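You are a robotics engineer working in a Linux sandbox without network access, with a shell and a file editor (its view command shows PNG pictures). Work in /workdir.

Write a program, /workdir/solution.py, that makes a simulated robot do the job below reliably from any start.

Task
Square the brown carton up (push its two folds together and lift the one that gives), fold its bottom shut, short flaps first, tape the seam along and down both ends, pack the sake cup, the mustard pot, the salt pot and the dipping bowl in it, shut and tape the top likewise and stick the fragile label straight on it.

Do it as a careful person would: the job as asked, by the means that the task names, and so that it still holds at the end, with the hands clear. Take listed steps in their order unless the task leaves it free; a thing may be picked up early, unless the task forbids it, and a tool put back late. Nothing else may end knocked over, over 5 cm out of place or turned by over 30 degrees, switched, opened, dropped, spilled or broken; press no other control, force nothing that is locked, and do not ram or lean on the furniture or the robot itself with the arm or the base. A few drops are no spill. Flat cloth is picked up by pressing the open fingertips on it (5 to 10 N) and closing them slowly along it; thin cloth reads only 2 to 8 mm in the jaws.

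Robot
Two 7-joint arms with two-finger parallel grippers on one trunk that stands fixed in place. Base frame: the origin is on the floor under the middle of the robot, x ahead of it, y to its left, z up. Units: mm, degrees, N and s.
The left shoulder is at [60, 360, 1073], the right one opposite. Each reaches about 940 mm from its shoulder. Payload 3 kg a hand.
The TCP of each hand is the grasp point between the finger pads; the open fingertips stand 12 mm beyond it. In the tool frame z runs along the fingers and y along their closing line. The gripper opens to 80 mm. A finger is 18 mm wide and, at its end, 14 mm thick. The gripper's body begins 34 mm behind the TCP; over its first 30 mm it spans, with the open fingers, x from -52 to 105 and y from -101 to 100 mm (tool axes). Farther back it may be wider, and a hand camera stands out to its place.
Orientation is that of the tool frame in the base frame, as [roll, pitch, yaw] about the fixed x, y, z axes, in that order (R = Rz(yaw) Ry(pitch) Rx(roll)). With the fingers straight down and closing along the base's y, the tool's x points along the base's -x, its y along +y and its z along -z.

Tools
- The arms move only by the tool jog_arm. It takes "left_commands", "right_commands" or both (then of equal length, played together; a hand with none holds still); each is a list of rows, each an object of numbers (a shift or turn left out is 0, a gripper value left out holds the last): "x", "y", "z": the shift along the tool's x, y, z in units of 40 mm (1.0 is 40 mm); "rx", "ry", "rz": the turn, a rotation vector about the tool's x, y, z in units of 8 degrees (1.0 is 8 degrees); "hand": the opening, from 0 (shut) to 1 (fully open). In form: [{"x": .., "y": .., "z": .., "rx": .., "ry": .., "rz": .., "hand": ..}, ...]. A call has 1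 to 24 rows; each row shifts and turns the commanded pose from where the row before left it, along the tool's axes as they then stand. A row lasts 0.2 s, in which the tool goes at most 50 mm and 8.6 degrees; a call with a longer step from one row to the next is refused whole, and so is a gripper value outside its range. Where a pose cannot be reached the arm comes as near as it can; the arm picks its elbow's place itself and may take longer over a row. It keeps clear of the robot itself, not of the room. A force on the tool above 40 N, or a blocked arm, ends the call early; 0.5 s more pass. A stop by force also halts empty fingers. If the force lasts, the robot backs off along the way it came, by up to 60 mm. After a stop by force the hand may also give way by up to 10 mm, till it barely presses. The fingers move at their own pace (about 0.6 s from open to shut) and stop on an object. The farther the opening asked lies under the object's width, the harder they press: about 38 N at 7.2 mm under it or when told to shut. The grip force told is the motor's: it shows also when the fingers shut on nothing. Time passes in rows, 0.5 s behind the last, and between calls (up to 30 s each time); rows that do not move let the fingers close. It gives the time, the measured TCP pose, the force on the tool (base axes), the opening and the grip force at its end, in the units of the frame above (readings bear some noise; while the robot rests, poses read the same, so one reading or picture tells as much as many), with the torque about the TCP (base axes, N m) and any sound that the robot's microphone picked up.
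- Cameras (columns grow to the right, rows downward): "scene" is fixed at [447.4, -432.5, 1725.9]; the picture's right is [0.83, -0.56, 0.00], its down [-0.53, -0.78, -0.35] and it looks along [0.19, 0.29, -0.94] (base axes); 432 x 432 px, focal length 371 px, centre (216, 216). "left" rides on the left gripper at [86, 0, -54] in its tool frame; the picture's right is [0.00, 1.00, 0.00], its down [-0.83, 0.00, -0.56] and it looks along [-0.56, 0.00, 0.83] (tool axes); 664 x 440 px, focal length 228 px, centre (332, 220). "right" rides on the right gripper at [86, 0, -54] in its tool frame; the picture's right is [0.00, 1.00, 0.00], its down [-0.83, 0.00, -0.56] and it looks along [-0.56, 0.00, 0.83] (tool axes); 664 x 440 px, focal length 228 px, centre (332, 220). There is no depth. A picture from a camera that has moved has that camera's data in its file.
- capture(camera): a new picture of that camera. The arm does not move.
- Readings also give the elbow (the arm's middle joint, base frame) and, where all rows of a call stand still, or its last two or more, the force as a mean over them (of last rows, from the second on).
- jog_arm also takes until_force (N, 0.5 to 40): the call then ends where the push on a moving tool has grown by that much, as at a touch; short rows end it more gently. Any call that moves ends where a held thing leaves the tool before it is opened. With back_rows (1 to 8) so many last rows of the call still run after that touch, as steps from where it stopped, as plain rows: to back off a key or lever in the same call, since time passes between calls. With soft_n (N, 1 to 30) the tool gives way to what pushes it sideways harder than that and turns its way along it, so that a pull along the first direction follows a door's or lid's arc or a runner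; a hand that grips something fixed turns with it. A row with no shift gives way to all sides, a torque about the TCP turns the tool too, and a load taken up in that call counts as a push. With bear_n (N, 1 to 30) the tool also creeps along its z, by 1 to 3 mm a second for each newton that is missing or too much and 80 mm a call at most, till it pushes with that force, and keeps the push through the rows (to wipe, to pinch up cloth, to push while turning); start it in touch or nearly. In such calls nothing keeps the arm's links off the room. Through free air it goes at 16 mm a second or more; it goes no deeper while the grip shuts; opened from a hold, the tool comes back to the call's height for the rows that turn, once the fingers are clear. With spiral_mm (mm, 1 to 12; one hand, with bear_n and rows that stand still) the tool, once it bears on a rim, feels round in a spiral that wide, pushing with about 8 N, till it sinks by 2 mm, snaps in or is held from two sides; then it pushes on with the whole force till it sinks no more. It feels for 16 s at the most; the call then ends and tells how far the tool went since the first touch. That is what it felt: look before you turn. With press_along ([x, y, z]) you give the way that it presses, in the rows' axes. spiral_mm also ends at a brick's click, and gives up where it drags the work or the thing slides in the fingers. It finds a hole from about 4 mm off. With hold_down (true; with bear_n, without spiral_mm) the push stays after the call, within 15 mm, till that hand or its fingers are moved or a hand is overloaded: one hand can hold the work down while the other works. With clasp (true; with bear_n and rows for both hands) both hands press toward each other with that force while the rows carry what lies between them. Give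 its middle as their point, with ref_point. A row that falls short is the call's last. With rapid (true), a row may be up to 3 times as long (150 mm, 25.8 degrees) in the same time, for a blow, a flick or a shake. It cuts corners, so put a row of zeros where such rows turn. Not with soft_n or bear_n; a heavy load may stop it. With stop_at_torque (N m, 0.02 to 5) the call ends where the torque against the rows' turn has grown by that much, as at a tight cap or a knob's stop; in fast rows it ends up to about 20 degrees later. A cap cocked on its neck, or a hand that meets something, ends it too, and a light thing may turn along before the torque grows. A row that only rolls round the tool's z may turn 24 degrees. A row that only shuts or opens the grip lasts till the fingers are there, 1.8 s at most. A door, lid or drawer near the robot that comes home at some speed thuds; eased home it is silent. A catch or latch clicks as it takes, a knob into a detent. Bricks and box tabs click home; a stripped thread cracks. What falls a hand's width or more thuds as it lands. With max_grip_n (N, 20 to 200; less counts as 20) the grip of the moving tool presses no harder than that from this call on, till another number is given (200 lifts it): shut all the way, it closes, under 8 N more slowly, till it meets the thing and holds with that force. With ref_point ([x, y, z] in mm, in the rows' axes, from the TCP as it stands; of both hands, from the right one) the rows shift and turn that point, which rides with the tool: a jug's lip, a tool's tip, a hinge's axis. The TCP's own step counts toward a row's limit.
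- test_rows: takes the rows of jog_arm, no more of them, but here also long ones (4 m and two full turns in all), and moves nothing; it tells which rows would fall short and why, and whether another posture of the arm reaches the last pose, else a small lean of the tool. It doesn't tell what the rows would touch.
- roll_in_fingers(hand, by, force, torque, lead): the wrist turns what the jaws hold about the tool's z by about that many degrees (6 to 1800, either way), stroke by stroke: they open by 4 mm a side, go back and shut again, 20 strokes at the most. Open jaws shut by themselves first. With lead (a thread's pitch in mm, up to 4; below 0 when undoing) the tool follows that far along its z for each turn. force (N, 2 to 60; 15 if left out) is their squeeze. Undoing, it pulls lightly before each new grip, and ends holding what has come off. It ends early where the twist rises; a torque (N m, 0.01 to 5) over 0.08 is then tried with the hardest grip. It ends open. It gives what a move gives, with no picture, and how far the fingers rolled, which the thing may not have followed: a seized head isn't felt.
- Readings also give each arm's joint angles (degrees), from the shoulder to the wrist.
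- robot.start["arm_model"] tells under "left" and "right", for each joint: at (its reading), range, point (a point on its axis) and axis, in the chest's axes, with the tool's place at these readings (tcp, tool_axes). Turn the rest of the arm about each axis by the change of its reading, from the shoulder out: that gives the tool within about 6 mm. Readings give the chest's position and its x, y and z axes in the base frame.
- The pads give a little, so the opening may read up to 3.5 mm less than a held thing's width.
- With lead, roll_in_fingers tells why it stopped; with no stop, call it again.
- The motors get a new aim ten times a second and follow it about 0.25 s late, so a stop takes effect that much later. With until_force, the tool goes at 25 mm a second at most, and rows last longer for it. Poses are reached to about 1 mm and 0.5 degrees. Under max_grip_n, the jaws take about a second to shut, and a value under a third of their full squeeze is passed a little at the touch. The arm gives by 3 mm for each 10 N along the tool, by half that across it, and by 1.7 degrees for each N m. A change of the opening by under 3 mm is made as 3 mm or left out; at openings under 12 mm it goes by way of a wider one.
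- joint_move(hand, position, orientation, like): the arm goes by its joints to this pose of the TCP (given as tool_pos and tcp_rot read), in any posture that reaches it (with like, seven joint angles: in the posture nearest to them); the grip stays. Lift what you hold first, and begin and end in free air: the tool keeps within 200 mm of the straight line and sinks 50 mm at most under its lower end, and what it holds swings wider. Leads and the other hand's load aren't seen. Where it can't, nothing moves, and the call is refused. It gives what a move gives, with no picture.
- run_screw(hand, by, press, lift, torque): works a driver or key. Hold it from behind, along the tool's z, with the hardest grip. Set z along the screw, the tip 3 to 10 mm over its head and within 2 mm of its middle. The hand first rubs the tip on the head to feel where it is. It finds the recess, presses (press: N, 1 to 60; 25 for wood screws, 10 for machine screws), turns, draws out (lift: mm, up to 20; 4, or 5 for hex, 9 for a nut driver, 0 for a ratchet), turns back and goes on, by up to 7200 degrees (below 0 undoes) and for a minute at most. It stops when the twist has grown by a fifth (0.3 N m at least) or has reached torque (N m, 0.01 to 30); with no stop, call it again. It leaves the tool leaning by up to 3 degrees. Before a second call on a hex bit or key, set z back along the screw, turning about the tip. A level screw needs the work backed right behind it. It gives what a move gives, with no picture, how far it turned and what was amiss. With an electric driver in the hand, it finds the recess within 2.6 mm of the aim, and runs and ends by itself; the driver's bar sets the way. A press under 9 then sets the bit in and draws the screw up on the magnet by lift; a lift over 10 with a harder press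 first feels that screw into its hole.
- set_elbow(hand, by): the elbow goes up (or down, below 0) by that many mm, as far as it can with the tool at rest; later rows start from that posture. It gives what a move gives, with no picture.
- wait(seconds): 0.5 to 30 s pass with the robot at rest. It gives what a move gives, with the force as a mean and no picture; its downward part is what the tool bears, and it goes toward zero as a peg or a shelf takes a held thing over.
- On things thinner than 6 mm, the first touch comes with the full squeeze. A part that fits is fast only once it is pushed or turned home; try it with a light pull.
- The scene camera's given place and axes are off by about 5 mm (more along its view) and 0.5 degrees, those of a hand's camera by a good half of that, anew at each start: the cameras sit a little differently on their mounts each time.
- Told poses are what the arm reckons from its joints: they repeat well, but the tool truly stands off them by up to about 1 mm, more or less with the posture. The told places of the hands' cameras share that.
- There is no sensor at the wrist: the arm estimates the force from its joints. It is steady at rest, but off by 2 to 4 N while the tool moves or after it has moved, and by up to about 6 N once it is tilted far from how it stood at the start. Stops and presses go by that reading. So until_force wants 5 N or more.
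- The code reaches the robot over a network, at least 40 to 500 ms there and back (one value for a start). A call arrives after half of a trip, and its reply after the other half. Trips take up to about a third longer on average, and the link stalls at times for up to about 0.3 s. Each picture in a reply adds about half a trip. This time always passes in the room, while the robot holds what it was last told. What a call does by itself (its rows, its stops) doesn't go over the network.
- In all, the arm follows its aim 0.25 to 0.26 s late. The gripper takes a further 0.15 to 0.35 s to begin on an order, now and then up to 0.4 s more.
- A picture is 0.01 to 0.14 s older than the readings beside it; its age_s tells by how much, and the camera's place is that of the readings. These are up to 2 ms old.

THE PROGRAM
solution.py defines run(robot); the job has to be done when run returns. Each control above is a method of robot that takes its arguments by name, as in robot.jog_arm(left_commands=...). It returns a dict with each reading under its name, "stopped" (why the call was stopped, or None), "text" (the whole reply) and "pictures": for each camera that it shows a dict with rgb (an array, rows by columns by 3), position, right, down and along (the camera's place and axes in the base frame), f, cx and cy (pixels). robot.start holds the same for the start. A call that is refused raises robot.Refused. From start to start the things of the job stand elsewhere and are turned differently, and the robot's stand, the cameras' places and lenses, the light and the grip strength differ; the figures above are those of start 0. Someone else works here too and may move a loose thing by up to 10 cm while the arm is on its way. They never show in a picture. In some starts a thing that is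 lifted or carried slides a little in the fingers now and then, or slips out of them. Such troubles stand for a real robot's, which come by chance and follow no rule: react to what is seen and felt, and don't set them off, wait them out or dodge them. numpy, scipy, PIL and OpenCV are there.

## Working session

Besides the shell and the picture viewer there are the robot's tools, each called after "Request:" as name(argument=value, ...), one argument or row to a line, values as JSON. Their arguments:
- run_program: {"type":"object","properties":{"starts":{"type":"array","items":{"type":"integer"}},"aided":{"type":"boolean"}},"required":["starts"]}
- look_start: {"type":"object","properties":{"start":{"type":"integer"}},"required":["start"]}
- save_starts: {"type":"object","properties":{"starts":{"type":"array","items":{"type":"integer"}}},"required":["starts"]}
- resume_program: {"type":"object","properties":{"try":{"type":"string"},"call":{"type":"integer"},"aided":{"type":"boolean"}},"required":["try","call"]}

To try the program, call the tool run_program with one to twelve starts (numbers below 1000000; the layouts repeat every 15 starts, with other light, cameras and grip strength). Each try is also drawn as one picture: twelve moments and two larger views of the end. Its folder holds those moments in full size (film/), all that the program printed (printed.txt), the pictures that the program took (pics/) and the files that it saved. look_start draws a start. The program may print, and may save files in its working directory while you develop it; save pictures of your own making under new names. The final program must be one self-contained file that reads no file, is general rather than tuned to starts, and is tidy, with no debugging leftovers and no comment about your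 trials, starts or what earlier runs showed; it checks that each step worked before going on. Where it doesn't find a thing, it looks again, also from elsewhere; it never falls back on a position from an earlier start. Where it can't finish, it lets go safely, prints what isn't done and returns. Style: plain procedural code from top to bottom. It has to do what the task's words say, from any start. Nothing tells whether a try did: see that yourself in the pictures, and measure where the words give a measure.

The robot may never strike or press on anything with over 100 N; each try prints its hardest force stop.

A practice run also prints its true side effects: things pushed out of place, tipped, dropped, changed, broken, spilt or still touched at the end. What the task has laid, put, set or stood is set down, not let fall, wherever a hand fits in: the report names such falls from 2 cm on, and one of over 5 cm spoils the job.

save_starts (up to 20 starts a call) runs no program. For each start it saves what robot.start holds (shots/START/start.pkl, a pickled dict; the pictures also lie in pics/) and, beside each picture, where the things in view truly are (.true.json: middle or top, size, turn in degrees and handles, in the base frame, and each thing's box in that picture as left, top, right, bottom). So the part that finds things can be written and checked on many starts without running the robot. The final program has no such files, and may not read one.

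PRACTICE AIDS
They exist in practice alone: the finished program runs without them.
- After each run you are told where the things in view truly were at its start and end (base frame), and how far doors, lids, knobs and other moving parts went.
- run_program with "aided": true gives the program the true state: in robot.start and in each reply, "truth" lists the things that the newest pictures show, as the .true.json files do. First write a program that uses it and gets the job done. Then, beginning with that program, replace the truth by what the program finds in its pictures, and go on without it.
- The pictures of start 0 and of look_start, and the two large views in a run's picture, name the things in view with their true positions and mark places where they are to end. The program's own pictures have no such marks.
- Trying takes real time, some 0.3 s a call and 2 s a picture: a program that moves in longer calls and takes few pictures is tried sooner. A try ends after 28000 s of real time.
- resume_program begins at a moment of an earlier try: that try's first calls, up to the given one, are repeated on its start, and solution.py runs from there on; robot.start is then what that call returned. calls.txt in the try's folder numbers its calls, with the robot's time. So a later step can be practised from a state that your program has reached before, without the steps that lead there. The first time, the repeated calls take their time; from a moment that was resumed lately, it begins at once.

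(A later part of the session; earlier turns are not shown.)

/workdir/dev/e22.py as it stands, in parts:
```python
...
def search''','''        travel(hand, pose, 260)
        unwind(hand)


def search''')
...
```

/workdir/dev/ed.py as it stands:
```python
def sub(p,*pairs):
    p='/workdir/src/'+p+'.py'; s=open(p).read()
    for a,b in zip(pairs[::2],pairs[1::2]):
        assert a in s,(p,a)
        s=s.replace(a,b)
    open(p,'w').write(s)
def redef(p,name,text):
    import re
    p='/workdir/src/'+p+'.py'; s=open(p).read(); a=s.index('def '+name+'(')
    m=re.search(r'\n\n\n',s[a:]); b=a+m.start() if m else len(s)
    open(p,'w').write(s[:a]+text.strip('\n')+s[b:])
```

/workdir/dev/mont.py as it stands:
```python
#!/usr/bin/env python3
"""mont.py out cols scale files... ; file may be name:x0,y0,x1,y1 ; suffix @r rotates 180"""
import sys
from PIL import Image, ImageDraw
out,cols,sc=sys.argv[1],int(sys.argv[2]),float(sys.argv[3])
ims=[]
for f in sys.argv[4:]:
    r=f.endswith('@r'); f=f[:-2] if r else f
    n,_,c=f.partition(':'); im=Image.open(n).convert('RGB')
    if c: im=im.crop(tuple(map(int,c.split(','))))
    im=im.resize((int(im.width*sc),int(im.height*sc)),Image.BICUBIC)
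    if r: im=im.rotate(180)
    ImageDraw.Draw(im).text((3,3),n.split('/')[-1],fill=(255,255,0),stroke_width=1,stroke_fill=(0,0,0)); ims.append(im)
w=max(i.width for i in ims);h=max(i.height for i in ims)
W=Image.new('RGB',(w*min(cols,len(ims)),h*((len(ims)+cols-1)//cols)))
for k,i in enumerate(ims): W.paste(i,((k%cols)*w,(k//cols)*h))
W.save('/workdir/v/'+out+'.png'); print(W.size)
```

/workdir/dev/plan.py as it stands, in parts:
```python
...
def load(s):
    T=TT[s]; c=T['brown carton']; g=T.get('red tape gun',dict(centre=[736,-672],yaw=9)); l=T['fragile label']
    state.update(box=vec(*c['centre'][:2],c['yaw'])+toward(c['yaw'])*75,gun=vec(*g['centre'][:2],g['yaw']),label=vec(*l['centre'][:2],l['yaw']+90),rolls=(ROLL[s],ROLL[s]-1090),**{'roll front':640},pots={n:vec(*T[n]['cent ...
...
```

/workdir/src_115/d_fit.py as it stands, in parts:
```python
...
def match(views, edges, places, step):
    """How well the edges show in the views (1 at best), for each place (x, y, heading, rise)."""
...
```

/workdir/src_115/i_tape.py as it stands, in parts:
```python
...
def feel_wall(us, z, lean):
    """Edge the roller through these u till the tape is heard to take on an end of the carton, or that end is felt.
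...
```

View /workdir/v/a.png

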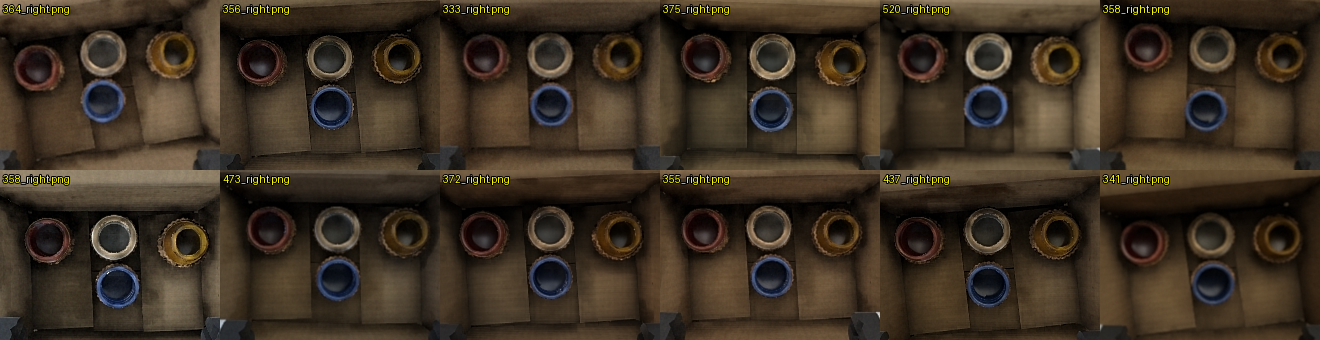

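View /workdir/v/b.png

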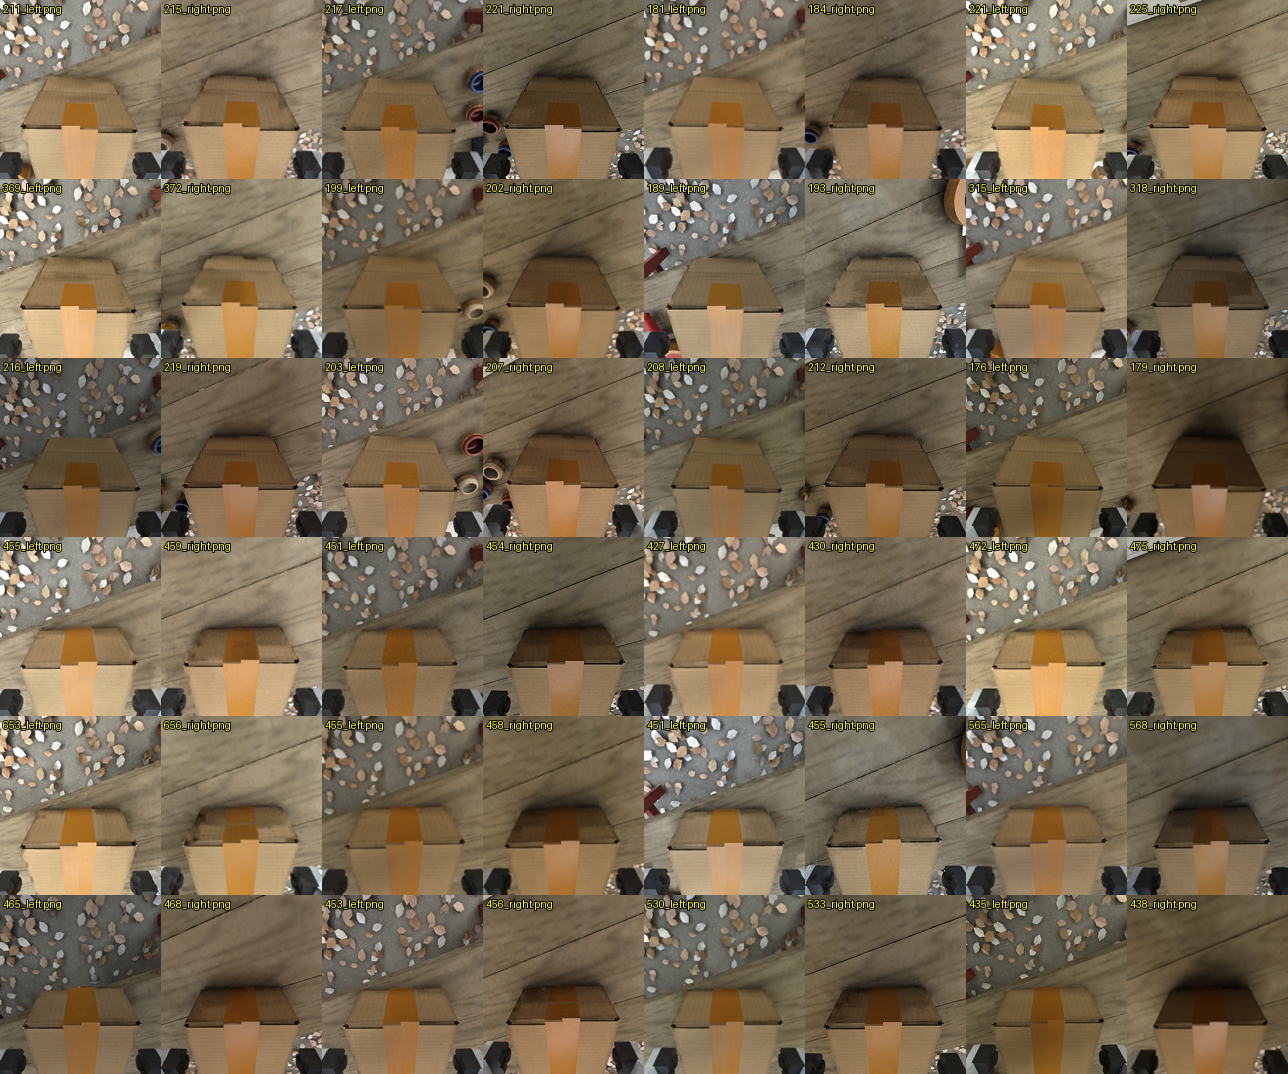

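```bash
cd /workdir && A=runs/115_start175/pics; B=runs/115_start178/pics; C=:212,140,452,350; python3 dev/mont.py a 4 1.3 $A/278_left.png$C $A/281_right.png$C $B/171_left.png$C $B/174_right.png$C $B/241_left.png$C $B/245_right.png$C $B/315_left.png$C $B/318_right.png$C; sed -n 1,60p dev/harness.py | cut -c1-200 | head -5; ls dev | tr '\n' ' '
```

```text
(1248, 546)


# ================================================================ development harness
import pickle, base64, sys, traceback
D={'n':0,'T':{},'log':[],'views':[]}
bs.py build chk.py col.py col2.pkl col2.py col3.py cs.py cs2.py cs3.py dg.py dr.py e1.py e10.py e11.py e12.py e13.py e14.py e15.py e16.py e17.py e18.py e19.py e2.py e20.py e21.py e22.py e23.py e24.py e25.py e26.py e27.py e28.py e29.py e3.py e30.py e31.py e4.py e5.py e6.py e7.py e8.py e9.py ed.py fp.py fp2.py fp3.py fp4.py fp5.py fp6.py fp7.py fp8.pkl fp8.py ft.py gcar.py gd.py gp.py gp2.py gp3.py gs.py harness.py hp.py hp2.py hp3.py hs.py ib.py jm.py jq k2.py kin.py last lay.py lb.py lb2.py lb3.py lb4.py lg lib0.py mh.py mk mont.py mover.py o1.txt o2.txt ob.py off.py ot.py pk.py plan.py pq.py pq2.py pq3.py q6.py q7.py re1.py re2.py re3.py re4.py rs.py s1.py sh sl.py sl2.py su.py t.py tail0.py tip.py tov.py tp tp2.py truth.pkl ug.py vis.py watch x1.py x2.py x3.py x_blk.py x_flip.py x_g2.py x_gun.py x_jam.py x_refold.py x_tip.py x_tip2.py 
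```

View /workdir/v/a.png

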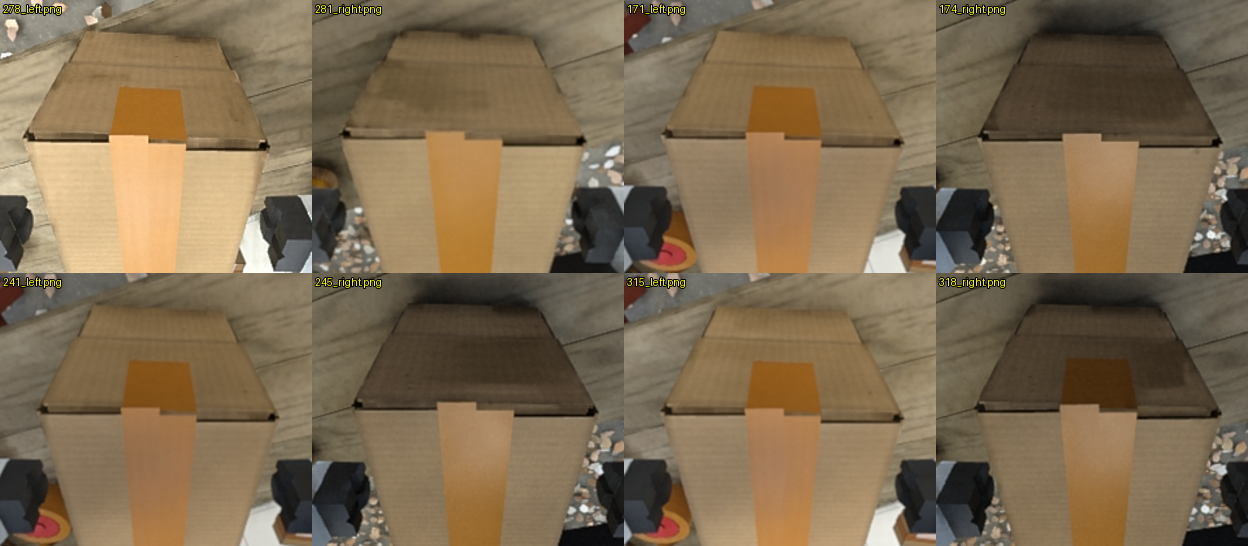

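```bash
cd /workdir && python3 - <<'EOF'
import glob,re
for r in sorted(glob.glob('runs/11[35]_start*')):
    L=[l.split() for l in open(r+'/calls.txt') if l[0].isdigit()]
    t=[float(l[1]) for l in L]; n=[l[3] for l in L]
    # after the second handle picture: capture, one long jog, then feel steps
    out=[]
    for i in range(len(L)-12):
        if n[i]=='capture' and all(x=='jog_arm' for x in n[i+1:i+22]) and len(n)>i+22:
            d=[t[k+1]-t[k] for k in range(i,i+22)]
            if d[0]<2.2 and d[1]<1.5 and d[2]<1.5 and d[3]<1.5:
                base=min(d[1:4]); k=1
                while d[k]<base+0.9: k+=1
                out.append((i+1,k-1))
    print(r[5:],out)
EOF
grep -l "" runs/108_start*/log.txt | head -3; grep -h "feel_wall\|begin_strip\|taped" runs/108_start14[78]/log.txt | cut -c1-200 | head -20
```

```text
113_start159 [(106, 8)]
113_start160 [(142, 10), (386, 9)]
113_start161 [(190, 8), (419, 10)]
113_start162 [(111, 11), (359, 10)]
113_start163 [(96, 10), (361, 7)]
113_start164 [(405, 9)]
113_start165 [(126, 10)]
113_start166 [(124, 8), (342, 10)]
113_start167 [(101, 11), (364, 10)]
113_start168 [(97, 11), (357, 10)]
113_start169 [(111, 10), (359, 9)]
113_start170 [(125, 9), (379, 9)]
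115_start171 [(131, 9), (362, 9)]
115_start172 [(135, 9)]
115_start173 [(105, 9), (336, 8)]
115_start174 [(139, 7), (373, 9)]
115_start175 [(188, 7), (274, 9), (547, 8)]
115_start176 [(123, 7), (359, 9)]
115_start177 [(112, 11), (356, 9)]
115_start178 [(96, 8), (159, 9), (224, 9), (465, 9)]
115_start179 [(132, 10), (369, 9)]
115_start180 [(120, 9), (351, 10)]
115_start181 [(130, 9), (432, 9)]
115_start182 [(101, 9), (341, 9)]
runs/108_start147/log.txt
runs/108_start148/log.txt
runs/108_start149/log.txt
113 begin_strip:3 R[-1,3,-6]w22  C[640,-253,866]/-21/90 lw=87 gun[836,-245,1021]/-24t90
114 feel_wall:5 R[0,2,-6]w22  C[640,-253,866]/-21/90 lw=87 gun[833,-243,1020]/-24t90
115 feel_wall:5 R[-1,3,-7]w22  C[640,-253,866]/-21/90 lw=87 gun[831,-242,1020]/-24t90
116 feel_wall:5 R[0,2,-6]w22  C[640,-253,866]/-21/90 lw=87 gun[829,-242,1021]/-24t90
117 feel_wall:5 R[0,2,-6]w22  C[640,-253,866]/-21/90 lw=87 gun[827,-241,1021]/-24t90
118 feel_wall:5 R[-1,2,-8]w22  C[640,-253,866]/-21/90 lw=87 gun[825,-241,1021]/-25t90
119 feel_wall:5 R[0,3,-6]w22  C[640,-253,866]/-21/90 lw=87 gun[823,-240,1021]/-25t90
120 feel_wall:5 R[-1,1,-6]w22  C[640,-253,866]/-21/90 lw=87 gun[821,-239,1021]/-24t90
121 feel_wall:5 R[-1,2,-7]w22  C[640,-253,866]/-21/90 lw=87 gun[819,-239,1021]/-25t90
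122 feel_wall:5 R[3,2,-8]w22  C[640,-253,866]/-21/90 lw=87 gun[818,-239,1021]/-22t90
123 feel_wall:5 R[3,1,-6]w22 heard: rip C[640,-253,866]/-21/90 lw=87 gun[817,-238,1022]/-22t90
   feel_wall [] -> 112
124 begin_strip:10 R[1,0,-4]w22 heard: rip C[640,-253,866]/-21/90 lw=87 gun[816,-237,1067]/-22t90
125 begin_strip:12 R[0,2,1]w22 heard: rip C[640,-253,866]/-21/90 lw=87 gun[765,-218,1080]/-20t90
126 begin_strip:16 R[0,1,3]w22  C[640,-253,866]/-21/90 lw=87
127 begin_strip:16 R[0,2,5]w22  C[640,-253,866]/-21/90 lw=87 gun[766,-218,1080]/-20t90
128 begin_strip:16 R[-1,1,7]w22  C[640,-253,866]/-21/90 lw=87 gun[765,-218,1080]/-20t90
129 begin_strip:17 R[2,2,7]w22 heard: rip, rip, rip C[640,-253,866]/-21/90 lw=87 gun[687,-188,1080]/-20t90
   begin_strip [] -> (np.int64(106), 183.5)
135 feel_wall:5 R[0,3,-7]w22  C[641,-253,866]/-21/90 lw=87 gun[438,-95,995]/-21t90
```

```bash
cd /workdir && python3 - <<'EOF'
import glob,re
for f in sorted(glob.glob('runs/10[38]_start*/log.txt')+glob.glob('runs/096_start*/log.txt')):
    L=open(f).read().splitlines(); out=[]
    for i,l in enumerate(L):
        if re.match(r'\d+ begin_strip:3 ',l):
            k=i+1; F=[]
            while 'feel_wall:' in L[k]:
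                F.append(re.search(r'R\[(-?\d+),',L[k])[1]+('r' if 'rip' in L[k] else '')); k+=1
            nxt=L[k+1]
            out.append(f"{len(F)}:{','.join(F[-4:])}|{re.search(r'R.(-?[0-9]+),',nxt)[1] if 'R[' in nxt else '?'}{'r' if 'rip' in nxt else ''}")
        if 'taped [' in l and 'False' in l: out.append('MISS')
    print(f[5:17],' '.join(out))
EOF
```

```text
096_start110 10:-1,1,2,4r|2r 8:-2,1,2,4r|0r
096_start111 7:-1,1,3,4r|1r
096_start113 2:1,2|1 10:0,2,3,5r|?
096_start115 5:-1,0,1,2r|? 0:|-2
096_start120 9:1,1,2,4|5 10:2,2,4,6r|?
096_start121 9:0,2,4,4r|2r 8:0,1,2,4|2r MISS 7:-1,2,4,4r|1r
096_start122 9:-2,0,0,1r|0r 9:-1,-2,2,2r|0r
096_start123 3:1,1,1|1 9:1,3,4,4r|3r
096_start124 6:0,0,3,3r|2r 0:|2
096_start127 9:0,1,3,5r|1r 8:0,1,2,3|5
096_start132 
096_start134 9:3,3,6,7r|6r 10:2,2,5,7r|?
103_start135 8:-1,0,2,2r|0r 10:0,0,1,3|1r
103_start136 6:2,2,3,5|7r 9:3,4,5,7r|2r
103_start137 10:0,1,2,4|5r 10:0,1,2,3|3r
103_start138 0:|0 9:2,2,3,5|2r
103_start139 8:2,5,6,6r|3r 8:2,4,6,5r|2r
103_start140 8:1,2,4,5r|2r 8:2,3,4,5r|1r
103_start141 9:0,1,4,4r|1r 9:0,2,3,4r|2r
103_start142 0:|2 9:1,2,5,6r|2r
103_start143 8:1,1,3,4|5r 9:-1,0,3,4r|2r
103_start144 9:2,2,3,5|6r 8:0,0,1,3r|4r
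103_start145 7:4,4,6,7r|? 8:3,4,6,7r|4r
103_start146 8:-3,-2,0,1r|0r 8:-3,-2,-1,1r|-3r
108_start147 10:-1,-1,3,3r|1r 10:0,0,3,4r|?
108_start148 9:-4,-3,0,1r|-2r
108_start149 1:2|1 6:0,0,-1,0|1
108_start150 9:0,2,2,3r|? 9:1,0,1,2|4r
108_start151 1:-1|-1 9:0,0,0,1|2
108_start152 8:0,0,-1,2|4 9:2,3,4,4r|4r
108_start153 8:2,1,6,6r|4r 9:2,2,5,5r|3r
108_start154 8:0,2,3,4r|? 10:-2,-1,0,1r|1r
108_start155 9:0,1,2,4r|1r 9:0,1,2,4r|-1r
108_start156 7:0,1,3,3r|1r 8:1,1,1,5r|0r
108_start157 11:1,2,3,5r|1r 3:1,0,0|0
108_start158 11:0,2,3,3r|1r 9:-1,-1,1,2r|1r
```

```bash
cd /workdir/dev && python3 - <<'EOF'
from ed import sub
sub('i_tape', 'def feel_wall(us, z, lean):', 'def feel_wall(us, z, lean, newtons):')
sub('i_tape', 'min(pushes[1:]) > 5.5:', 'min(pushes[1:]) > newtons:')
sub('i_tape', 'feel_wall(range(131, 99, -2), top - 45, 5)', 'feel_wall(range(131, 99, -2), top - 45, 5, 9)')
sub('i_tape', 'top - 9, 76) or end + 5', 'top - 9, 76, 5.5) or end + 5')
EOF
cat >> chk.py <<'EOF'
for r in sorted(glob.glob(f'/workdir/runs/{run}_start*')):
    gun=[];pot=[];hand=0
    for p in sorted(glob.glob(r+'/pics/*.json')):
        if 'scene' in p or 'true' in p: continue
        x=np.array(json.load(open(p))['position']); n=os.path.basename(p)[:3]
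        if 'right' in p and np.linalg.norm(x[:2]-(700,-470))<8 and x[2]>1110: gun.append(n)
        if 'left' in p and np.linalg.norm(x[:2]-(600,60))<8 and x[2]>1070: pot.append(n)
    if gun or pot: print(r[-3:],'gun searches',gun,'pot searches',pot)
EOF
python3 chk.py 115 | tail -n +16; grep -v "jog_arm$\|capture$\|wait$\|joint_move$" ../runs/115_start171/calls.txt | head -5; grep -c taped watch; ./build last=tape_bottom
```

```text
181 gun searches [] pot searches ['032', '320', '339', '356', '370', '387']
1
built 1861
```

Request:
run_program(
  starts=[175,178,121,152,136,151],
  aided=true,
)

```text
start 175: the program ran to its end; ended at 766 s after 272 calls; force stops 0; side effects: none; picture: runs/116_start175/film.png
truly, at the start (base frame, mm): brown carton middle [758.0, -144.0, 742.0], turned -90.0 degrees; sake cup middle [721.0, 102.0, 760.0], turned 0.0 degrees; brown carton inside top [713.0, -144.0, 818.0], turned -90.0 degrees; mustard pot middle [783.0, 21.0, 761.0], turned 158.0 degrees; salt pot middle [767.0, 193.0, 759.0], turned 63.0 degrees; dipping bowl middle [639.0, 199.0, 757.0], turned 67.0 degrees; fragile label middle [898.0, 83.0, 815.0], turned -98.0 degrees; brown carton back bottom flap middle [668.0, -294.0, 751.0], turned to 0.0 degrees (shut 90.0, open 0.0); brown carton front bottom flap middle [669.0, -144.0, 742.0], turned to 0.0 degrees (shut 90.0, open 0.0); brown carton left bottom flap middle [673.0, -114.0, 748.0], turned to 0.0 degrees (shut 90.0, open 0.0); brown carton back wall middle [756.0, -294.0, 751.0], turned to 178.0 degrees (shut 90.0, open 0.0); brown carton left wall middle [758.0, -114.0, 748.0], turned to 2.0 degrees (shut 90.0, open 0.0); brown carton back top flap middle [845.0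, -295.0, 751.0], turned to 0.0 degrees (shut 90.0, open 0.0); brown carton front top flap middle [846.0, -145.0, 742.0], turned to 0.0 degrees (shut 90.0, open 0.0); brown carton left top flap middle [843.0, -115.0, 748.0], turned to 0.0 degrees (shut 90.0, open 0.0)
truly, at the end (base frame, mm): brown carton middle [644.0, -251.0, 866.0], turned -21.0 degrees; sake cup middle [745.0, 84.0, 760.0], turned 0.0 degrees; brown carton inside top [671.0, -179.0, 911.0], turned -21.0 degrees; mustard pot middle [642.0, 71.0, 761.0], turned -7.0 degrees; salt pot middle [723.0, 170.0, 759.0], turned 62.0 degrees; dipping bowl middle [639.0, 199.0, 757.0], turned 67.0 degrees; fragile label middle [898.0, 83.0, 815.0], turned -98.0 degrees; brown carton front bottom flap middle [655.0, -222.0, 940.0], turned to 53.3 degrees (shut 90.0, open 0.0); brown carton right bottom flap middle [739.0, -203.0, 914.0], turned to 89.3 degrees (shut 90.0, open 0.0); brown carton left bottom flap middle [610.0, -157.0, 914.0], turned to 88.8 degrees (shut 90.0, open 0.0); brown carton back bottom flap middle [694.0, -138.0, 940.0], turned to 53.3 degrees (shut 90.0, open 0.0); brown carton front top flap middle [645.0, -251.0, 778.0], turned to 0.8 degrees (shut 90.0, open 0.0); brown carton left wall middle [575.0, -142.0, 866.0], turned to 87.5 degrees (shut 90.0, open 0.0); red tape gun middle [845.0, -278.0, 789.0], turned -89.0 degrees; brown carton back wall middle [705.0, -110.0, 866.0], turned to 92.5 degrees (shut 90.0, open 0.0); brown carton left top flap middle [575.0, -142.0, 782.0], turned to 0.0 degrees (shut 90.0, open 0.0)
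truly, parts that move: brown carton back bottom flap turns from 90 (shut) to 0 (open) degrees: 0 at the start, -2.1 to 90.3 on the way, 53.3 at the end; brown carton front bottom flap turns from 90 (shut) to 0 (open) degrees: 0 at the start, -0.3 to 90.3 on the way, 53.3 at the end; brown carton left bottom flap turns from 90 (shut) to 0 (open) degrees: 0 at the start, 0 to 146.2 on the way, 88.8 at the end; brown carton back wall turns from 90 (shut) to 0 (open) degrees: 178 at the start, 45.4 to 178 on the way, 92.5 at the end; brown carton left wall turns from 90 (shut) to 0 (open) degrees: 2 at the start, 2 to 134.6 on the way, 87.5 at the end; brown carton back top flap turns from 90 (shut) to 0 (open) degrees: 0 at the start, 0 to 1.2 on the way, 1.2 at the end; brown carton front top flap turns from 90 (shut) to 0 (open) degrees: 0 at the start, -0.7 to 1 on the way, 0.8 at the end; brown carton left top flap turns from 90 (shut) to 0 (open) degrees: 0 at the start, 0 to 0 on the way, 0 at the end
FAILED in tape_bottom 269 RuntimeError('the tape gun fell and could not be got back')

start 178: the program ran to its end; ended at 431 s after 149 calls; force stops 0; side effects: none; picture: runs/116_start178/film.png
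truly, at the start (base frame, mm): brown carton middle [731.0, -73.0, 742.0], turned -93.0 degrees; sake cup middle [625.0, 235.0, 760.0], turned 134.0 degrees; brown carton inside top [686.0, -71.0, 818.0], turned -93.0 degrees; mustard pot middle [718.0, 243.0, 761.0], turned -49.0 degrees; salt pot middle [894.0, 91.0, 759.0], turned -24.0 degrees; dipping bowl middle [649.0, 121.0, 757.0], turned 172.0 degrees; fragile label middle [862.0, 282.0, 815.0], turned -81.0 degrees; brown carton back bottom flap middle [634.0, -218.0, 751.0], turned to 0.0 degrees (shut 90.0, open 0.0); brown carton right bottom flap middle [636.0, -248.0, 744.0], turned to -0.0 degrees (shut 90.0, open 0.0); brown carton back wall middle [723.0, -223.0, 751.0], turned to 178.0 degrees (shut 90.0, open 0.0); brown carton right wall middle [721.0, -253.0, 744.0], turned to 2.0 degrees (shut 90.0, open 0.0); brown carton back top flap middle [811.0, -228.0, 751.0], turned to 0.0 degrees (shut 90.0, open 0.0); brown carton right top flap middle [806.0, -258.0, 744.0], turned to -0.0 degrees (shut 90.0, open 0.0); brown carton front bottom flap middle [642.0, -68.0, 742.0], turned to 0.0 degrees (shut 90.0, open 0.0); brown carton left bottom flap middle [648.0, -39.0, 748.0], turned to 0.0 degrees (shut 90.0, open 0.0); brown carton left wall middle [733.0, -43.0, 748.0], turned to 2.0 degrees (shut 90.0, open 0.0)
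truly, at the end (base frame, mm): brown carton middle [649.0, -252.0, 866.0], turned -19.0 degrees; sake cup middle [625.0, 235.0, 760.0], turned 134.0 degrees; brown carton inside top [674.0, -179.0, 911.0], turned -19.0 degrees; mustard pot middle [718.0, 243.0, 761.0], turned -49.0 degrees; salt pot middle [894.0, 91.0, 759.0], turned -24.0 degrees; dipping bowl middle [649.0, 121.0, 757.0], turned 172.0 degrees; fragile label middle [862.0, 282.0, 815.0], turned -81.0 degrees; brown carton left bottom flap middle [612.0, -159.0, 913.0], turned to 90.0 degrees (shut 90.0, open 0.0); brown carton front bottom flap middle [662.0, -216.0, 917.0], turned to 90.2 degrees (shut 90.0, open 0.0); brown carton back bottom flap middle [693.0, -145.0, 917.0], turned to 90.3 degrees (shut 90.0, open 0.0); brown carton left wall middle [576.0, -145.0, 866.0], turned to 87.5 degrees (shut 90.0, open 0.0); brown carton back wall middle [705.0, -109.0, 866.0], turned to 92.5 degrees (shut 90.0, open 0.0); brown carton right bottom flap middle [743.0, -201.0, 913.0], turned to 90.0 degrees (shut 90.0, open 0.0); brown carton right wall middle [778.0, -215.0, 866.0], turned to 87.5 degrees (shut 90.0, open 0.0); brown carton front top flap middle [650.0, -251.0, 778.0], turned to 0.6 degrees (shut 90.0, open 0.0); brown carton left top flap middle [576.0, -145.0, 782.0], turned to 0.0 degrees (shut 90.0, open 0.0)
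truly, parts that move: brown carton back bottom flap turns from 90 (shut) to 0 (open) degrees: 0 at the start, -2.1 to 90.3 on the way, 90.3 at the end; brown carton right bottom flap turns from 90 (shut) to 0 (open) degrees: -0 at the start, -0 to 146.6 on the way, 90 at the end; brown carton back wall turns from 90 (shut) to 0 (open) degrees: 178 at the start, 46.4 to 178 on the way, 92.5 at the end; brown carton right wall turns from 90 (shut) to 0 (open) degrees: 2 at the start, 2 to 133.6 on the way, 87.5 at the end; brown carton back top flap turns from 90 (shut) to 0 (open) degrees: 0 at the start, -0.3 to 1.6 on the way, 1.6 at the end; brown carton right top flap turns from 90 (shut) to 0 (open) degrees: -0 at the start, -0 to -0 on the way, -0 at the end; brown carton front bottom flap turns from 90 (shut) to 0 (open) degrees: 0 at the start, 0 to 90.3 on the way, 90.2 at the end; brown carton left bottom flap turns from 90 (shut) to 0 (open) degrees: 0 at the start, 0 to 144.8 on the way, 90 at the end
OK to tape_bottom 149

start 121: the program ran to its end; ended at 489 s after 177 calls; force stops 0; side effects: none; picture: runs/116_start121/film.png
truly, at the start (base frame, mm): brown carton middle [714.0, -143.0, 742.0], turned -80.0 degrees; sake cup middle [595.0, 59.0, 760.0], turned -89.0 degrees; brown carton inside top [670.0, -151.0, 818.0], turned -80.0 degrees; mustard pot middle [776.0, 181.0, 761.0], turned 35.0 degrees; salt pot middle [687.0, 32.0, 759.0], turned -87.0 degrees; dipping bowl middle [888.0, -37.0, 757.0], turned 157.0 degrees; fragile label middle [903.0, 106.0, 815.0], turned -105.0 degrees; brown carton front bottom flap middle [626.0, -159.0, 742.0], turned to 0.0 degrees (shut 90.0, open 0.0); brown carton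 left bottom flap middle [625.0, -129.0, 748.0], turned to 0.0 degrees (shut 90.0, open 0.0); brown carton back bottom flap middle [653.0, -307.0, 751.0], turned to 0.0 degrees (shut 90.0, open 0.0); brown carton right bottom flap middle [662.0, -335.0, 744.0], turned to -0.0 degrees (shut 90.0, open 0.0); brown carton left wall middle [708.0, -114.0, 748.0], turned to 2.0 degrees (shut 90.0, open 0.0); brown carton back wall middle [740.0, -291.0, 751.0], turned to 178.0 degrees (shut 90.0, open 0.0); brown carton right wall middle [746.0, -320.0, 744.0], turned to 2.0 degrees (shut 90.0, open 0.0); brown carton left top flap middle [792.0, -98.0, 748.0], turned to 0.0 degrees (shut 90.0, open 0.0); brown carton front top flap middle [801.0, -127.0, 742.0], turned to 0.0 degrees (shut 90.0, open 0.0)
truly, at the end (base frame, mm): brown carton middle [639.0, -250.0, 866.0], turned -21.0 degrees; sake cup middle [595.0, 59.0, 760.0], turned -89.0 degrees; brown carton inside top [667.0, -179.0, 911.0], turned -21.0 degrees; mustard pot middle [595.0, 205.0, 761.0], turned 20.0 degrees; salt pot middle [705.0, 59.0, 759.0], turned -83.0 degrees; dipping bowl middle [651.0, 148.0, 757.0], turned -106.0 degrees; fragile label middle [903.0, 106.0, 815.0], turned -105.0 degrees; brown carton left bottom flap middle [605.0, -156.0, 913.0], turned to 90.0 degrees (shut 90.0, open 0.0); brown carton front bottom flap middle [653.0, -215.0, 917.0], turned to 90.2 degrees (shut 90.0, open 0.0); brown carton back bottom flap middle [687.0, -145.0, 917.0], turned to 90.3 degrees (shut 90.0, open 0.0); brown carton left wall middle [570.0, -141.0, 866.0], turned to 87.5 degrees (shut 90.0, open 0.0); brown carton back wall middle [700.0, -110.0, 866.0], turned to 92.5 degrees (shut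 90.0, open 0.0); brown carton right bottom flap middle [734.0, -203.0, 913.0], turned to 90.0 degrees (shut 90.0, open 0.0); brown carton right wall middle [769.0, -219.0, 866.0], turned to 87.5 degrees (shut 90.0, open 0.0); brown carton front top flap middle [639.0, -250.0, 778.0], turned to 0.3 degrees (shut 90.0, open 0.0); brown carton left top flap middle [570.0, -141.0, 782.0], turned to 0.0 degrees (shut 90.0, open 0.0)
truly, parts that move: brown carton front bottom flap turns from 90 (shut) to 0 (open) degrees: 0 at the start, 0 to 90.3 on the way, 90.2 at the end; brown carton left bottom flap turns from 90 (shut) to 0 (open) degrees: 0 at the start, 0 to 145.3 on the way, 90 at the end; brown carton back bottom flap turns from 90 (shut) to 0 (open) degrees: 0 at the start, -2.1 to 90.3 on the way, 90.3 at the end; brown carton right bottom flap turns from 90 (shut) to 0 (open) degrees: -0 at the start, -0 to 146.6 on the way, 90 at the end; brown carton left wall turns from 90 (shut) to 0 (open) degrees: 2 at the start, 2 to 134.5 on the way, 87.5 at the end; brown carton back wall turns from 90 (shut) to 0 (open) degrees: 178 at the start, 45.5 to 178 on the way, 92.5 at the end; brown carton right wall turns from 90 (shut) to 0 (open) degrees: 2 at the start, 2 to 134.5 on the way, 87.5 at the end; brown carton left top flap turns from 90 (shut) to 0 (open) degrees: 0 at the start, 0 to 0 on the way, 0 at the end
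OK to tape_bottom 177

start 152: the program ran to its end; ended at 441 s after 163 calls; force stops 0; side effects: none; picture: runs/116_start152/film.png
truly, at the start (base frame, mm): brown carton middle [712.0, -91.0, 742.0], turned -84.0 degrees; sake cup middle [866.0, 35.0, 760.0], turned 104.0 degrees; brown carton inside top [668.0, -95.0, 818.0], turned -84.0 degrees; mustard pot middle [576.0, 194.0, 761.0], turned -72.0 degrees; salt pot middle [733.0, 301.0, 759.0], turned 41.0 degrees; dipping bowl middle [766.0, 90.0, 757.0], turned -19.0 degrees; fragile label middle [887.0, 215.0, 815.0], turned -108.0 degrees; brown carton back bottom flap middle [641.0, -249.0, 751.0], turned to 0.0 degrees (shut 90.0, open 0.0); brown carton front bottom flap middle [624.0, -100.0, 742.0], turned to 0.0 degrees (shut 90.0, open 0.0); brown carton back wall middle [729.0, -240.0, 751.0], turned to 178.0 degrees (shut 90.0, open 0.0); brown carton left bottom flap middle [625.0, -70.0, 748.0], turned to 0.0 degrees (shut 90.0, open 0.0); brown carton left wall middle [709.0, -61.0, 748.0], turned to 2.0 degrees (shut 90.0, open 0.0); brown carton back top flap middle [817.0, -230.0, 751.0], turned to 0.0 degrees (shut 90.0, open 0.0); brown carton front top flap middle [801.0, -81.0, 742.0], turned to 0.0 degrees (shut 90.0, open 0.0); brown carton left top flap middle [794.0, -51.0, 748.0], turned to 0.0 degrees (shut 90.0, open 0.0); red tape gun middle [755.0, -463.0, 769.0], turned 10.0 degrees
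truly, at the end (base frame, mm): brown carton middle [646.0, -252.0, 866.0], turned -20.0 degrees; sake cup middle [866.0, 35.0, 760.0], turned 104.0 degrees; brown carton inside top [673.0, -180.0, 911.0], turned -20.0 degrees; mustard pot middle [576.0, 194.0, 761.0], turned -72.0 degrees; salt pot middle [733.0, 301.0, 759.0], turned 41.0 degrees; dipping bowl middle [660.0, 119.0, 757.0], turned -18.0 degrees; fragile label middle [887.0, 215.0, 815.0], turned -108.0 degrees; brown carton left bottom flap middle [610.0, -158.0, 913.0], turned to 90.0 degrees (shut 90.0, open 0.0); brown carton front bottom flap middle [660.0, -216.0, 917.0], turned to 90.2 degrees (shut 90.0, open 0.0); brown carton back bottom flap middle [691.0, -145.0, 917.0], turned to 90.3 degrees (shut 90.0, open 0.0); brown carton left wall middle [575.0, -144.0, 866.0], turned to 88.2 degrees (shut 90.0, open 0.0); brown carton back wall middle [704.0, -109.0, 866.0], turned to 91.8 degrees (shut 90.0, open 0.0); brown carton right bottom flap middle [740.0, -203.0, 913.0], turned to 90.0 degrees (shut 90.0, open 0.0); brown carton right wall middle [775.0, -218.0, 866.0], turned to 88.2 degrees (shut 90.0, open 0.0); brown carton front top flap middle [646.0, -252.0, 778.0], turned to 0.2 degrees (shut 90.0, open 0.0); brown carton left top flap middle [575.0, -144.0, 782.0], turned to 0.0 degrees (shut 90.0, open 0.0)
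truly, parts that move: brown carton back bottom flap turns from 90 (shut) to 0 (open) degrees: 0 at the start, -2.1 to 90.3 on the way, 90.3 at the end; brown carton front bottom flap turns from 90 (shut) to 0 (open) degrees: 0 at the start, -0.3 to 90.3 on the way, 90.2 at the end; brown carton back wall turns from 90 (shut) to 0 (open) degrees: 178 at the start, 45.5 to 178 on the way, 91.8 at the end; brown carton left bottom flap turns from 90 (shut) to 0 (open) degrees: 0 at the start, 0 to 143.2 on the way, 90 at the end; brown carton left wall turns from 90 (shut) to 0 (open) degrees: 2 at the start, 2 to 134.5 on the way, 88.2 at the end; brown carton back top flap turns from 90 (shut) to 0 (open) degrees: 0 at the start, 0 to 1.9 on the way, 1.9 at the end; brown carton front top flap turns from 90 (shut) to 0 (open) degrees: 0 at the start, -0.8 to 0.7 on the way, 0.2 at the end; brown carton left top flap turns from 90 (shut) to 0 (open) degrees: 0 at the start, 0 to 0 on the way, 0 at the end
OK to tape_bottom 163

start 136: the program ran to its end; ended at 479 s after 175 calls; force stops 0; side effects: none; picture: runs/116_start136/film.png
truly, at the start (base frame, mm): brown carton middle [714.0, -143.0, 742.0], turned -80.0 degrees; sake cup middle [595.0, 59.0, 760.0], turned -89.0 degrees; brown carton inside top [670.0, -151.0, 818.0], turned -80.0 degrees; mustard pot middle [776.0, 181.0, 761.0], turned 35.0 degrees; salt pot middle [687.0, 32.0, 759.0], turned -87.0 degrees; dipping bowl middle [888.0, -37.0, 757.0], turned 157.0 degrees; fragile label middle [903.0, 106.0, 815.0], turned -105.0 degrees; brown carton back bottom flap middle [653.0, -307.0, 751.0], turned to 0.0 degrees (shut 90.0, open 0.0); brown carton front bottom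 flap middle [626.0, -159.0, 742.0], turned to 0.0 degrees (shut 90.0, open 0.0); brown carton left bottom flap middle [625.0, -129.0, 748.0], turned to 0.0 degrees (shut 90.0, open 0.0); brown carton back wall middle [740.0, -291.0, 751.0], turned to 178.0 degrees (shut 90.0, open 0.0); brown carton left wall middle [708.0, -114.0, 748.0], turned to 2.0 degrees (shut 90.0, open 0.0); label feeder middle [928.0, 100.0, 777.0], turned -105.0 degrees; brown carton back top flap middle [828.0, -275.0, 751.0], turned to 0.0 degrees (shut 90.0, open 0.0); brown carton left top flap middle [792.0, -98.0, 748.0], turned to 0.0 degrees (shut 90.0, open 0.0)
truly, at the end (base frame, mm): brown carton middle [644.0, -249.0, 866.0], turned -21.0 degrees; sake cup middle [595.0, 59.0, 760.0], turned -89.0 degrees; brown carton inside top [671.0, -178.0, 911.0], turned -21.0 degrees; mustard pot middle [595.0, 205.0, 761.0], turned 14.0 degrees; salt pot middle [704.0, 59.0, 759.0], turned -87.0 degrees; dipping bowl middle [652.0, 148.0, 757.0], turned -105.0 degrees; fragile label middle [903.0, 106.0, 815.0], turned -105.0 degrees; brown carton left bottom flap middle [609.0, -156.0, 913.0], turned to 90.0 degrees (shut 90.0, open 0.0); brown carton front bottom flap middle [657.0, -214.0, 917.0], turned to 90.2 degrees (shut 90.0, open 0.0); brown carton back bottom flap middle [691.0, -144.0, 917.0], turned to 90.3 degrees (shut 90.0, open 0.0); brown carton left wall middle [574.0, -140.0, 866.0], turned to 87.4 degrees (shut 90.0, open 0.0); brown carton back wall middle [705.0, -108.0, 866.0], turned to 92.6 degrees (shut 90.0, open 0.0); brown carton right bottom flap middle [739.0, -202.0, 913.0], turned to 90.0 degrees (shut 90.0, open 0.0); brown carton right wall middle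 [774.0, -217.0, 866.0], turned to 87.4 degrees (shut 90.0, open 0.0); brown carton front top flap middle [644.0, -249.0, 778.0], turned to 0.6 degrees (shut 90.0, open 0.0); brown carton left top flap middle [574.0, -140.0, 782.0], turned to 0.0 degrees (shut 90.0, open 0.0)
truly, parts that move: brown carton back bottom flap turns from 90 (shut) to 0 (open) degrees: 0 at the start, -2.1 to 90.3 on the way, 90.3 at the end; brown carton front bottom flap turns from 90 (shut) to 0 (open) degrees: 0 at the start, -0.3 to 90.3 on the way, 90.2 at the end; brown carton left bottom flap turns from 90 (shut) to 0 (open) degrees: 0 at the start, 0 to 147.4 on the way, 90 at the end; brown carton back wall turns from 90 (shut) to 0 (open) degrees: 178 at the start, 45.8 to 178 on the way, 92.6 at the end; brown carton left wall turns from 90 (shut) to 0 (open) degrees: 2 at the start, 2 to 134.2 on the way, 87.4 at the end; brown carton back top flap turns from 90 (shut) to 0 (open) degrees: 0 at the start, 0 to 1.8 on the way, 1.8 at the end; brown carton left top flap turns from 90 (shut) to 0 (open) degrees: 0 at the start, 0 to 0 on the way, 0 at the end; brown carton front top flap turns from 90 (shut) to 0 (open) degrees: 0 at the start, -0.3 to 1.2 on the way, 0.6 at the end
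OK to tape_bottom 175

start 151: the program ran to its end; ended at 451 s after 173 calls; force stops 0; side effects: none; picture: runs/116_start151/film.png
truly, at the start (base frame, mm): brown carton middle [714.0, -143.0, 742.0], turned -80.0 degrees; sake cup middle [595.0, 59.0, 760.0], turned -89.0 degrees; brown carton inside top [670.0, -151.0, 818.0], turned -80.0 degrees; mustard pot middle [776.0, 181.0, 761.0], turned 35.0 degrees; salt pot middle [687.0, 32.0, 759.0], turned -87.0 degrees; dipping bowl middle [888.0, -37.0, 757.0], turned 157.0 degrees; fragile label middle [903.0, 106.0, 815.0], turned -105.0 degrees; brown carton left bottom flap middle [625.0, -129.0, 748.0], turned to 0.0 degrees (shut 90.0, open 0.0); brown carton front bottom flap middle [626.0, -159.0, 742.0], turned to 0.0 degrees (shut 90.0, open 0.0); brown carton back bottom flap middle [653.0, -307.0, 751.0], turned to 0.0 degrees (shut 90.0, open 0.0); brown carton left wall middle [708.0, -114.0, 748.0], turned to 2.0 degrees (shut 90.0, open 0.0); brown carton back wall middle [740.0, -291.0, 751.0], turned to 178.0 degrees (shut 90.0, open 0.0); label feeder middle [928.0, 100.0, 777.0], turned -105.0 degrees; brown carton left top flap middle [792.0, -98.0, 748.0], turned to 0.0 degrees (shut 90.0, open 0.0); brown carton front top flap middle [801.0, -127.0, 742.0], turned to 0.0 degrees (shut 90.0, open 0.0); brown carton back top flap middle [828.0, -275.0, 751.0], turned to 0.0 degrees (shut 90.0, open 0.0)
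truly, at the end (base frame, mm): brown carton middle [644.0, -252.0, 866.0], turned -21.0 degrees; sake cup middle [595.0, 59.0, 760.0], turned -89.0 degrees; brown carton inside top [672.0, -180.0, 911.0], turned -21.0 degrees; mustard pot middle [758.0, 114.0, 761.0], turned 35.0 degrees; salt pot middle [721.0, 58.0, 759.0], turned -102.0 degrees; dipping bowl middle [684.0, 146.0, 757.0], turned 165.0 degrees; fragile label middle [903.0, 106.0, 815.0], turned -105.0 degrees; brown carton left bottom flap middle [610.0, -158.0, 913.0], turned to 90.1 degrees (shut 90.0, open 0.0); brown carton front bottom flap middle [658.0, -216.0, 917.0], turned to 90.2 degrees (shut 90.0, open 0.0); brown carton back bottom flap middle [692.0, -146.0, 917.0], turned to 90.3 degrees (shut 90.0, open 0.0); brown carton left wall middle [575.0, -143.0, 866.0], turned to 87.4 degrees (shut 90.0, open 0.0); brown carton back wall middle [705.0, -110.0, 866.0], turned to 92.6 degrees (shut 90.0, open 0.0); brown carton right bottom flap middle [740.0, -204.0, 913.0], turned to 90.0 degrees (shut 90.0, open 0.0); brown carton right wall middle [775.0, -219.0, 866.0], turned to 87.4 degrees (shut 90.0, open 0.0); brown carton front top flap middle [645.0, -251.0, 778.0], turned to 0.6 degrees (shut 90.0, open 0.0); brown carton left top flap middle [575.0, -143.0, 782.0], turned to 0.0 degrees (shut 90.0, open 0.0)
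truly, parts that move: brown carton left bottom flap turns from 90 (shut) to 0 (open) degrees: 0 at the start, 0 to 146.9 on the way, 90.1 at the end; brown carton front bottom flap turns from 90 (shut) to 0 (open) degrees: 0 at the start, -0.4 to 90.3 on the way, 90.2 at the end; brown carton back bottom flap turns from 90 (shut) to 0 (open) degrees: 0 at the start, -2.1 to 90.3 on the way, 90.3 at the end; brown carton left wall turns from 90 (shut) to 0 (open) degrees: 2 at the start, 2 to 134 on the way, 87.4 at the end; brown carton back wall turns from 90 (shut) to 0 (open) degrees: 178 at the start, 46 to 178 on the way, 92.6 at the end; brown carton left top flap turns from 90 (shut) to 0 (open) degrees: 0 at the start, 0 to 0 on the way, 0 at the end; brown carton front top flap turns from 90 (shut) to 0 (open) degrees: 0 at the start, 0 to 1.8 on the way, 0.6 at the end; brown carton back top flap turns from 90 (shut) to 0 (open) degrees: 0 at the start, 0 to 1.6 on the way, 1.6 at the end
OK to tape_bottom 173
```

```bash
cd /workdir && cat src/[a-y]_*.py > solution.py; python3 - <<'EOF'
import glob,re
for f in sorted(glob.glob('runs/116_start*/log.txt')):
    L=open(f).read().splitlines(); out=[]
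    for i,l in enumerate(L):
        if re.match(r'\d+ begin_strip:3 ',l):
            k=i+1; F=[]
            while 'feel_wall:' in L[k]:
                F.append(re.search(r'R\[(-?\d+),',L[k])[1]+('r' if 'rip' in L[k] else '')); k+=1
            out.append(f"{len(F)}:{','.join(F[-4:])}")
        if 'taped [' in l: out.append(l.split()[-1])
    print(f[5:17],' '.join(out))
EOF
n=$(grep -n "take_gun" runs/116_start175/log.txt | head -1 | cut -d: -f1); sed -n "$n,\$p" runs/116_start175/log.txt | cut -c1-170 | head -34; ls runs/116_start175/pics/*.png | tail -3
```

```text
116_start121 10:2,3,3,4r True
116_start136 9:2,3,5,6r True
116_start151 11:0,1,2,3r True
116_start152 8:1,2,2,4r True
116_start175 
116_start178 9:3,3,5,6r True
137 take_gun:16 R[0,-2,-4]w22  C[645,-250,866]/-21/90 lw=88 gun[757,-597,803]/34
138 carry_gun:12 R[-2,0,-2]w22  C[645,-250,866]/-21/90 lw=88 gun[796,-470,910]/-34t72
139 carry_gun:12 R[-3,-2,-4]w22  C[645,-250,866]/-21/90 lw=88 gun[851,-248,1024]/-15t91
140 handle_pixels:1 cap right C[645,-250,866]/-21/90 lw=88 gun[851,-247,1024]/-14t91
141 carry_gun:12 R[-2,-2,1]w0 stopped in row 18 (right hand): the held thing left the tool; the commanded pose is now the measured one C[645,-251,866]/-21/90 bb=88 fb=88 
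142 carry_gun:12 L[-1,-1,6]w20  C[645,-250,866]/-21/90 lw=88
143 stand_aside:3 L[-1,-2,1]w80  C[644,-251,866]/-21/90 bb=53 fb=53 lb=89 gun[845,-278,789]/-89t90
144 recover_gun:3 R[-1,-3,0]w56  C[644,-251,866]/-21/90 bb=53 fb=53 lb=89
145 look_from:1 R[-2,-1,-1]w80  C[644,-251,866]/-21/90 bb=53 fb=53 lb=89
146 look_from:1 R[-2,-2,1]w80  C[644,-251,866]/-21/90 bb=53 fb=53 lb=89
147 look_from:2 cap right C[644,-251,866]/-21/90 bb=53 fb=53 lb=89
148 look_from:1 R[1,1,2]w80  C[644,-251,866]/-21/90 bb=53 fb=53 lb=89 lw=88
149 look_from:1 R[0,2,1]w80  C[644,-251,866]/-21/90 bb=53 fb=53 lb=89 lw=88
150 look_from:2 cap right C[644,-251,866]/-21/90 bb=53 fb=53 lb=89 lw=88
151 look_from:1 R[0,-2,2]w80  C[644,-251,866]/-21/90 bb=53 fb=53 lb=89 lw=88
152 look_from:2 cap right C[644,-251,866]/-21/90 bb=53 fb=53 lb=89 lw=88
   find_gun [] -> None
   find_gun [] -> None
   find_gun [] -> None
153 recover_gun:3 R[-1,-1,1]w56  C[644,-251,866]/-21/90 bb=53 fb=53 lb=89 lw=88
154 look_from:1 R[0,-1,0]w80  C[644,-251,866]/-21/90 bb=53 fb=53 lb=89 lw=88
155 look_from:1 R[0,-3,-1]w80  C[644,-251,866]/-21/90 bb=53 fb=53 lb=89 lw=88
156 look_from:2 cap right C[644,-251,866]/-21/90 bb=53 fb=53 lb=89
157 look_from:1 R[2,-1,3]w80  C[644,-251,866]/-21/90 bb=53 fb=53 lb=89
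158 look_from:1 R[0,0,2]w80  C[644,-251,866]/-21/90 bb=53 fb=53 lb=89 lw=88
159 look_from:2 cap right C[644,-251,866]/-21/90 bb=53 fb=53 lb=89 lw=88
160 look_from:1 R[1,-1,2]w80  C[644,-251,866]/-21/90 bb=53 fb=53 lb=89 lw=88
161 look_from:2 cap right C[644,-251,866]/-21/90 bb=53 fb=53 lb=89 lw=88
   find_gun [] -> None
   find_gun [] -> None
   find_gun [] -> None
162 recover_gun:3 R[1,0,3]w56  C[644,-251,866]/-21/90 bb=53 fb=53 lb=89 lw=88
163 look_from:1 R[-2,-2,-1]w80  C[644,-251,866]/-21/90 bb=53 fb=53 lb=89 lw=88
164 look_from:1 R[0,-1,1]w80  C[644,-251,866]/-21/90 bb=53 fb=53 lb=89 lw=88
runs/116_start175/pics/314_left.png
runs/116_start175/pics/315_right.png
runs/116_start175/pics/316_scene.png
```

```bash
cd /workdir && P=runs/116_start175/pics; ls $P/*right.png | awk -F/ '{print $4}' | tr '\n' ' ' | cut -c150-420; F=$(python3 - <<'EOF'
import glob,json,numpy as np
ps=sorted(glob.glob('/workdir/runs/116_start175/pics/*_right.json'))
k=next(i for i,p in enumerate(ps) if i>8 and np.linalg.norm(np.array(json.load(open(p))['position'])[:2]-(800,-420))<8)
print(' '.join(p[:-5]+'.png' for p in ps[k:k+3]))
EOF
); python3 dev/mont.py a 2 0.9 $F $P/316_scene.png; sed -n '/^def find_gun/,/^def find_label/p' src/e_find.py | wc -l; head -c 1500 dev/gs.py
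```

```text
.png 144_right.png 155_right.png 163_right.png 168_right.png 173_right.png 181_right.png 184_right.png 186_right.png 191_right.png 194_right.png 196_right.png 201_right.png 204_right.png 206_right.png 211_right.png 214_right.png 216_right.png 220_right.png 224_right.png 
(1194, 792)
16
import glob,re,collections,sys
S=collections.defaultdict(lambda:[0,0,set()])
for f in sorted(glob.glob('/workdir/runs/0[4-9]*/log.txt')):
    L=[l for l in open(f).read().split('\n') if 'OFF' not in l and ' cap ' not in l]; name=None
    m=re.search(r'start(\d+)',f); lay=int(m[1])%15 if m else -1
    for i,l in enumerate(L):
        m=re.match(r"   find_pot \['(\w+)",l)
        if m: name=m[1]; k=i
        if name and i==k+2 and re.match(r'\d+ (grip_pot|pick_pot):',l) and i+1<len(L) and re.match(r'\d+ (grip_pot|pick_pot):',L[i+1]):
            w=int(re.search(r'w(\d+)',l)[1]); slip=any('left the tool' in x for x in L[i+1:i+5])
            s=S[name,w//3*3]; s[0]+=1; s[1]+=slip; s[2].add(lay)
for k in sorted(S): print(k,S[k][:2],sorted(S[k][2]) if len(S[k][2])<6 else '')
```

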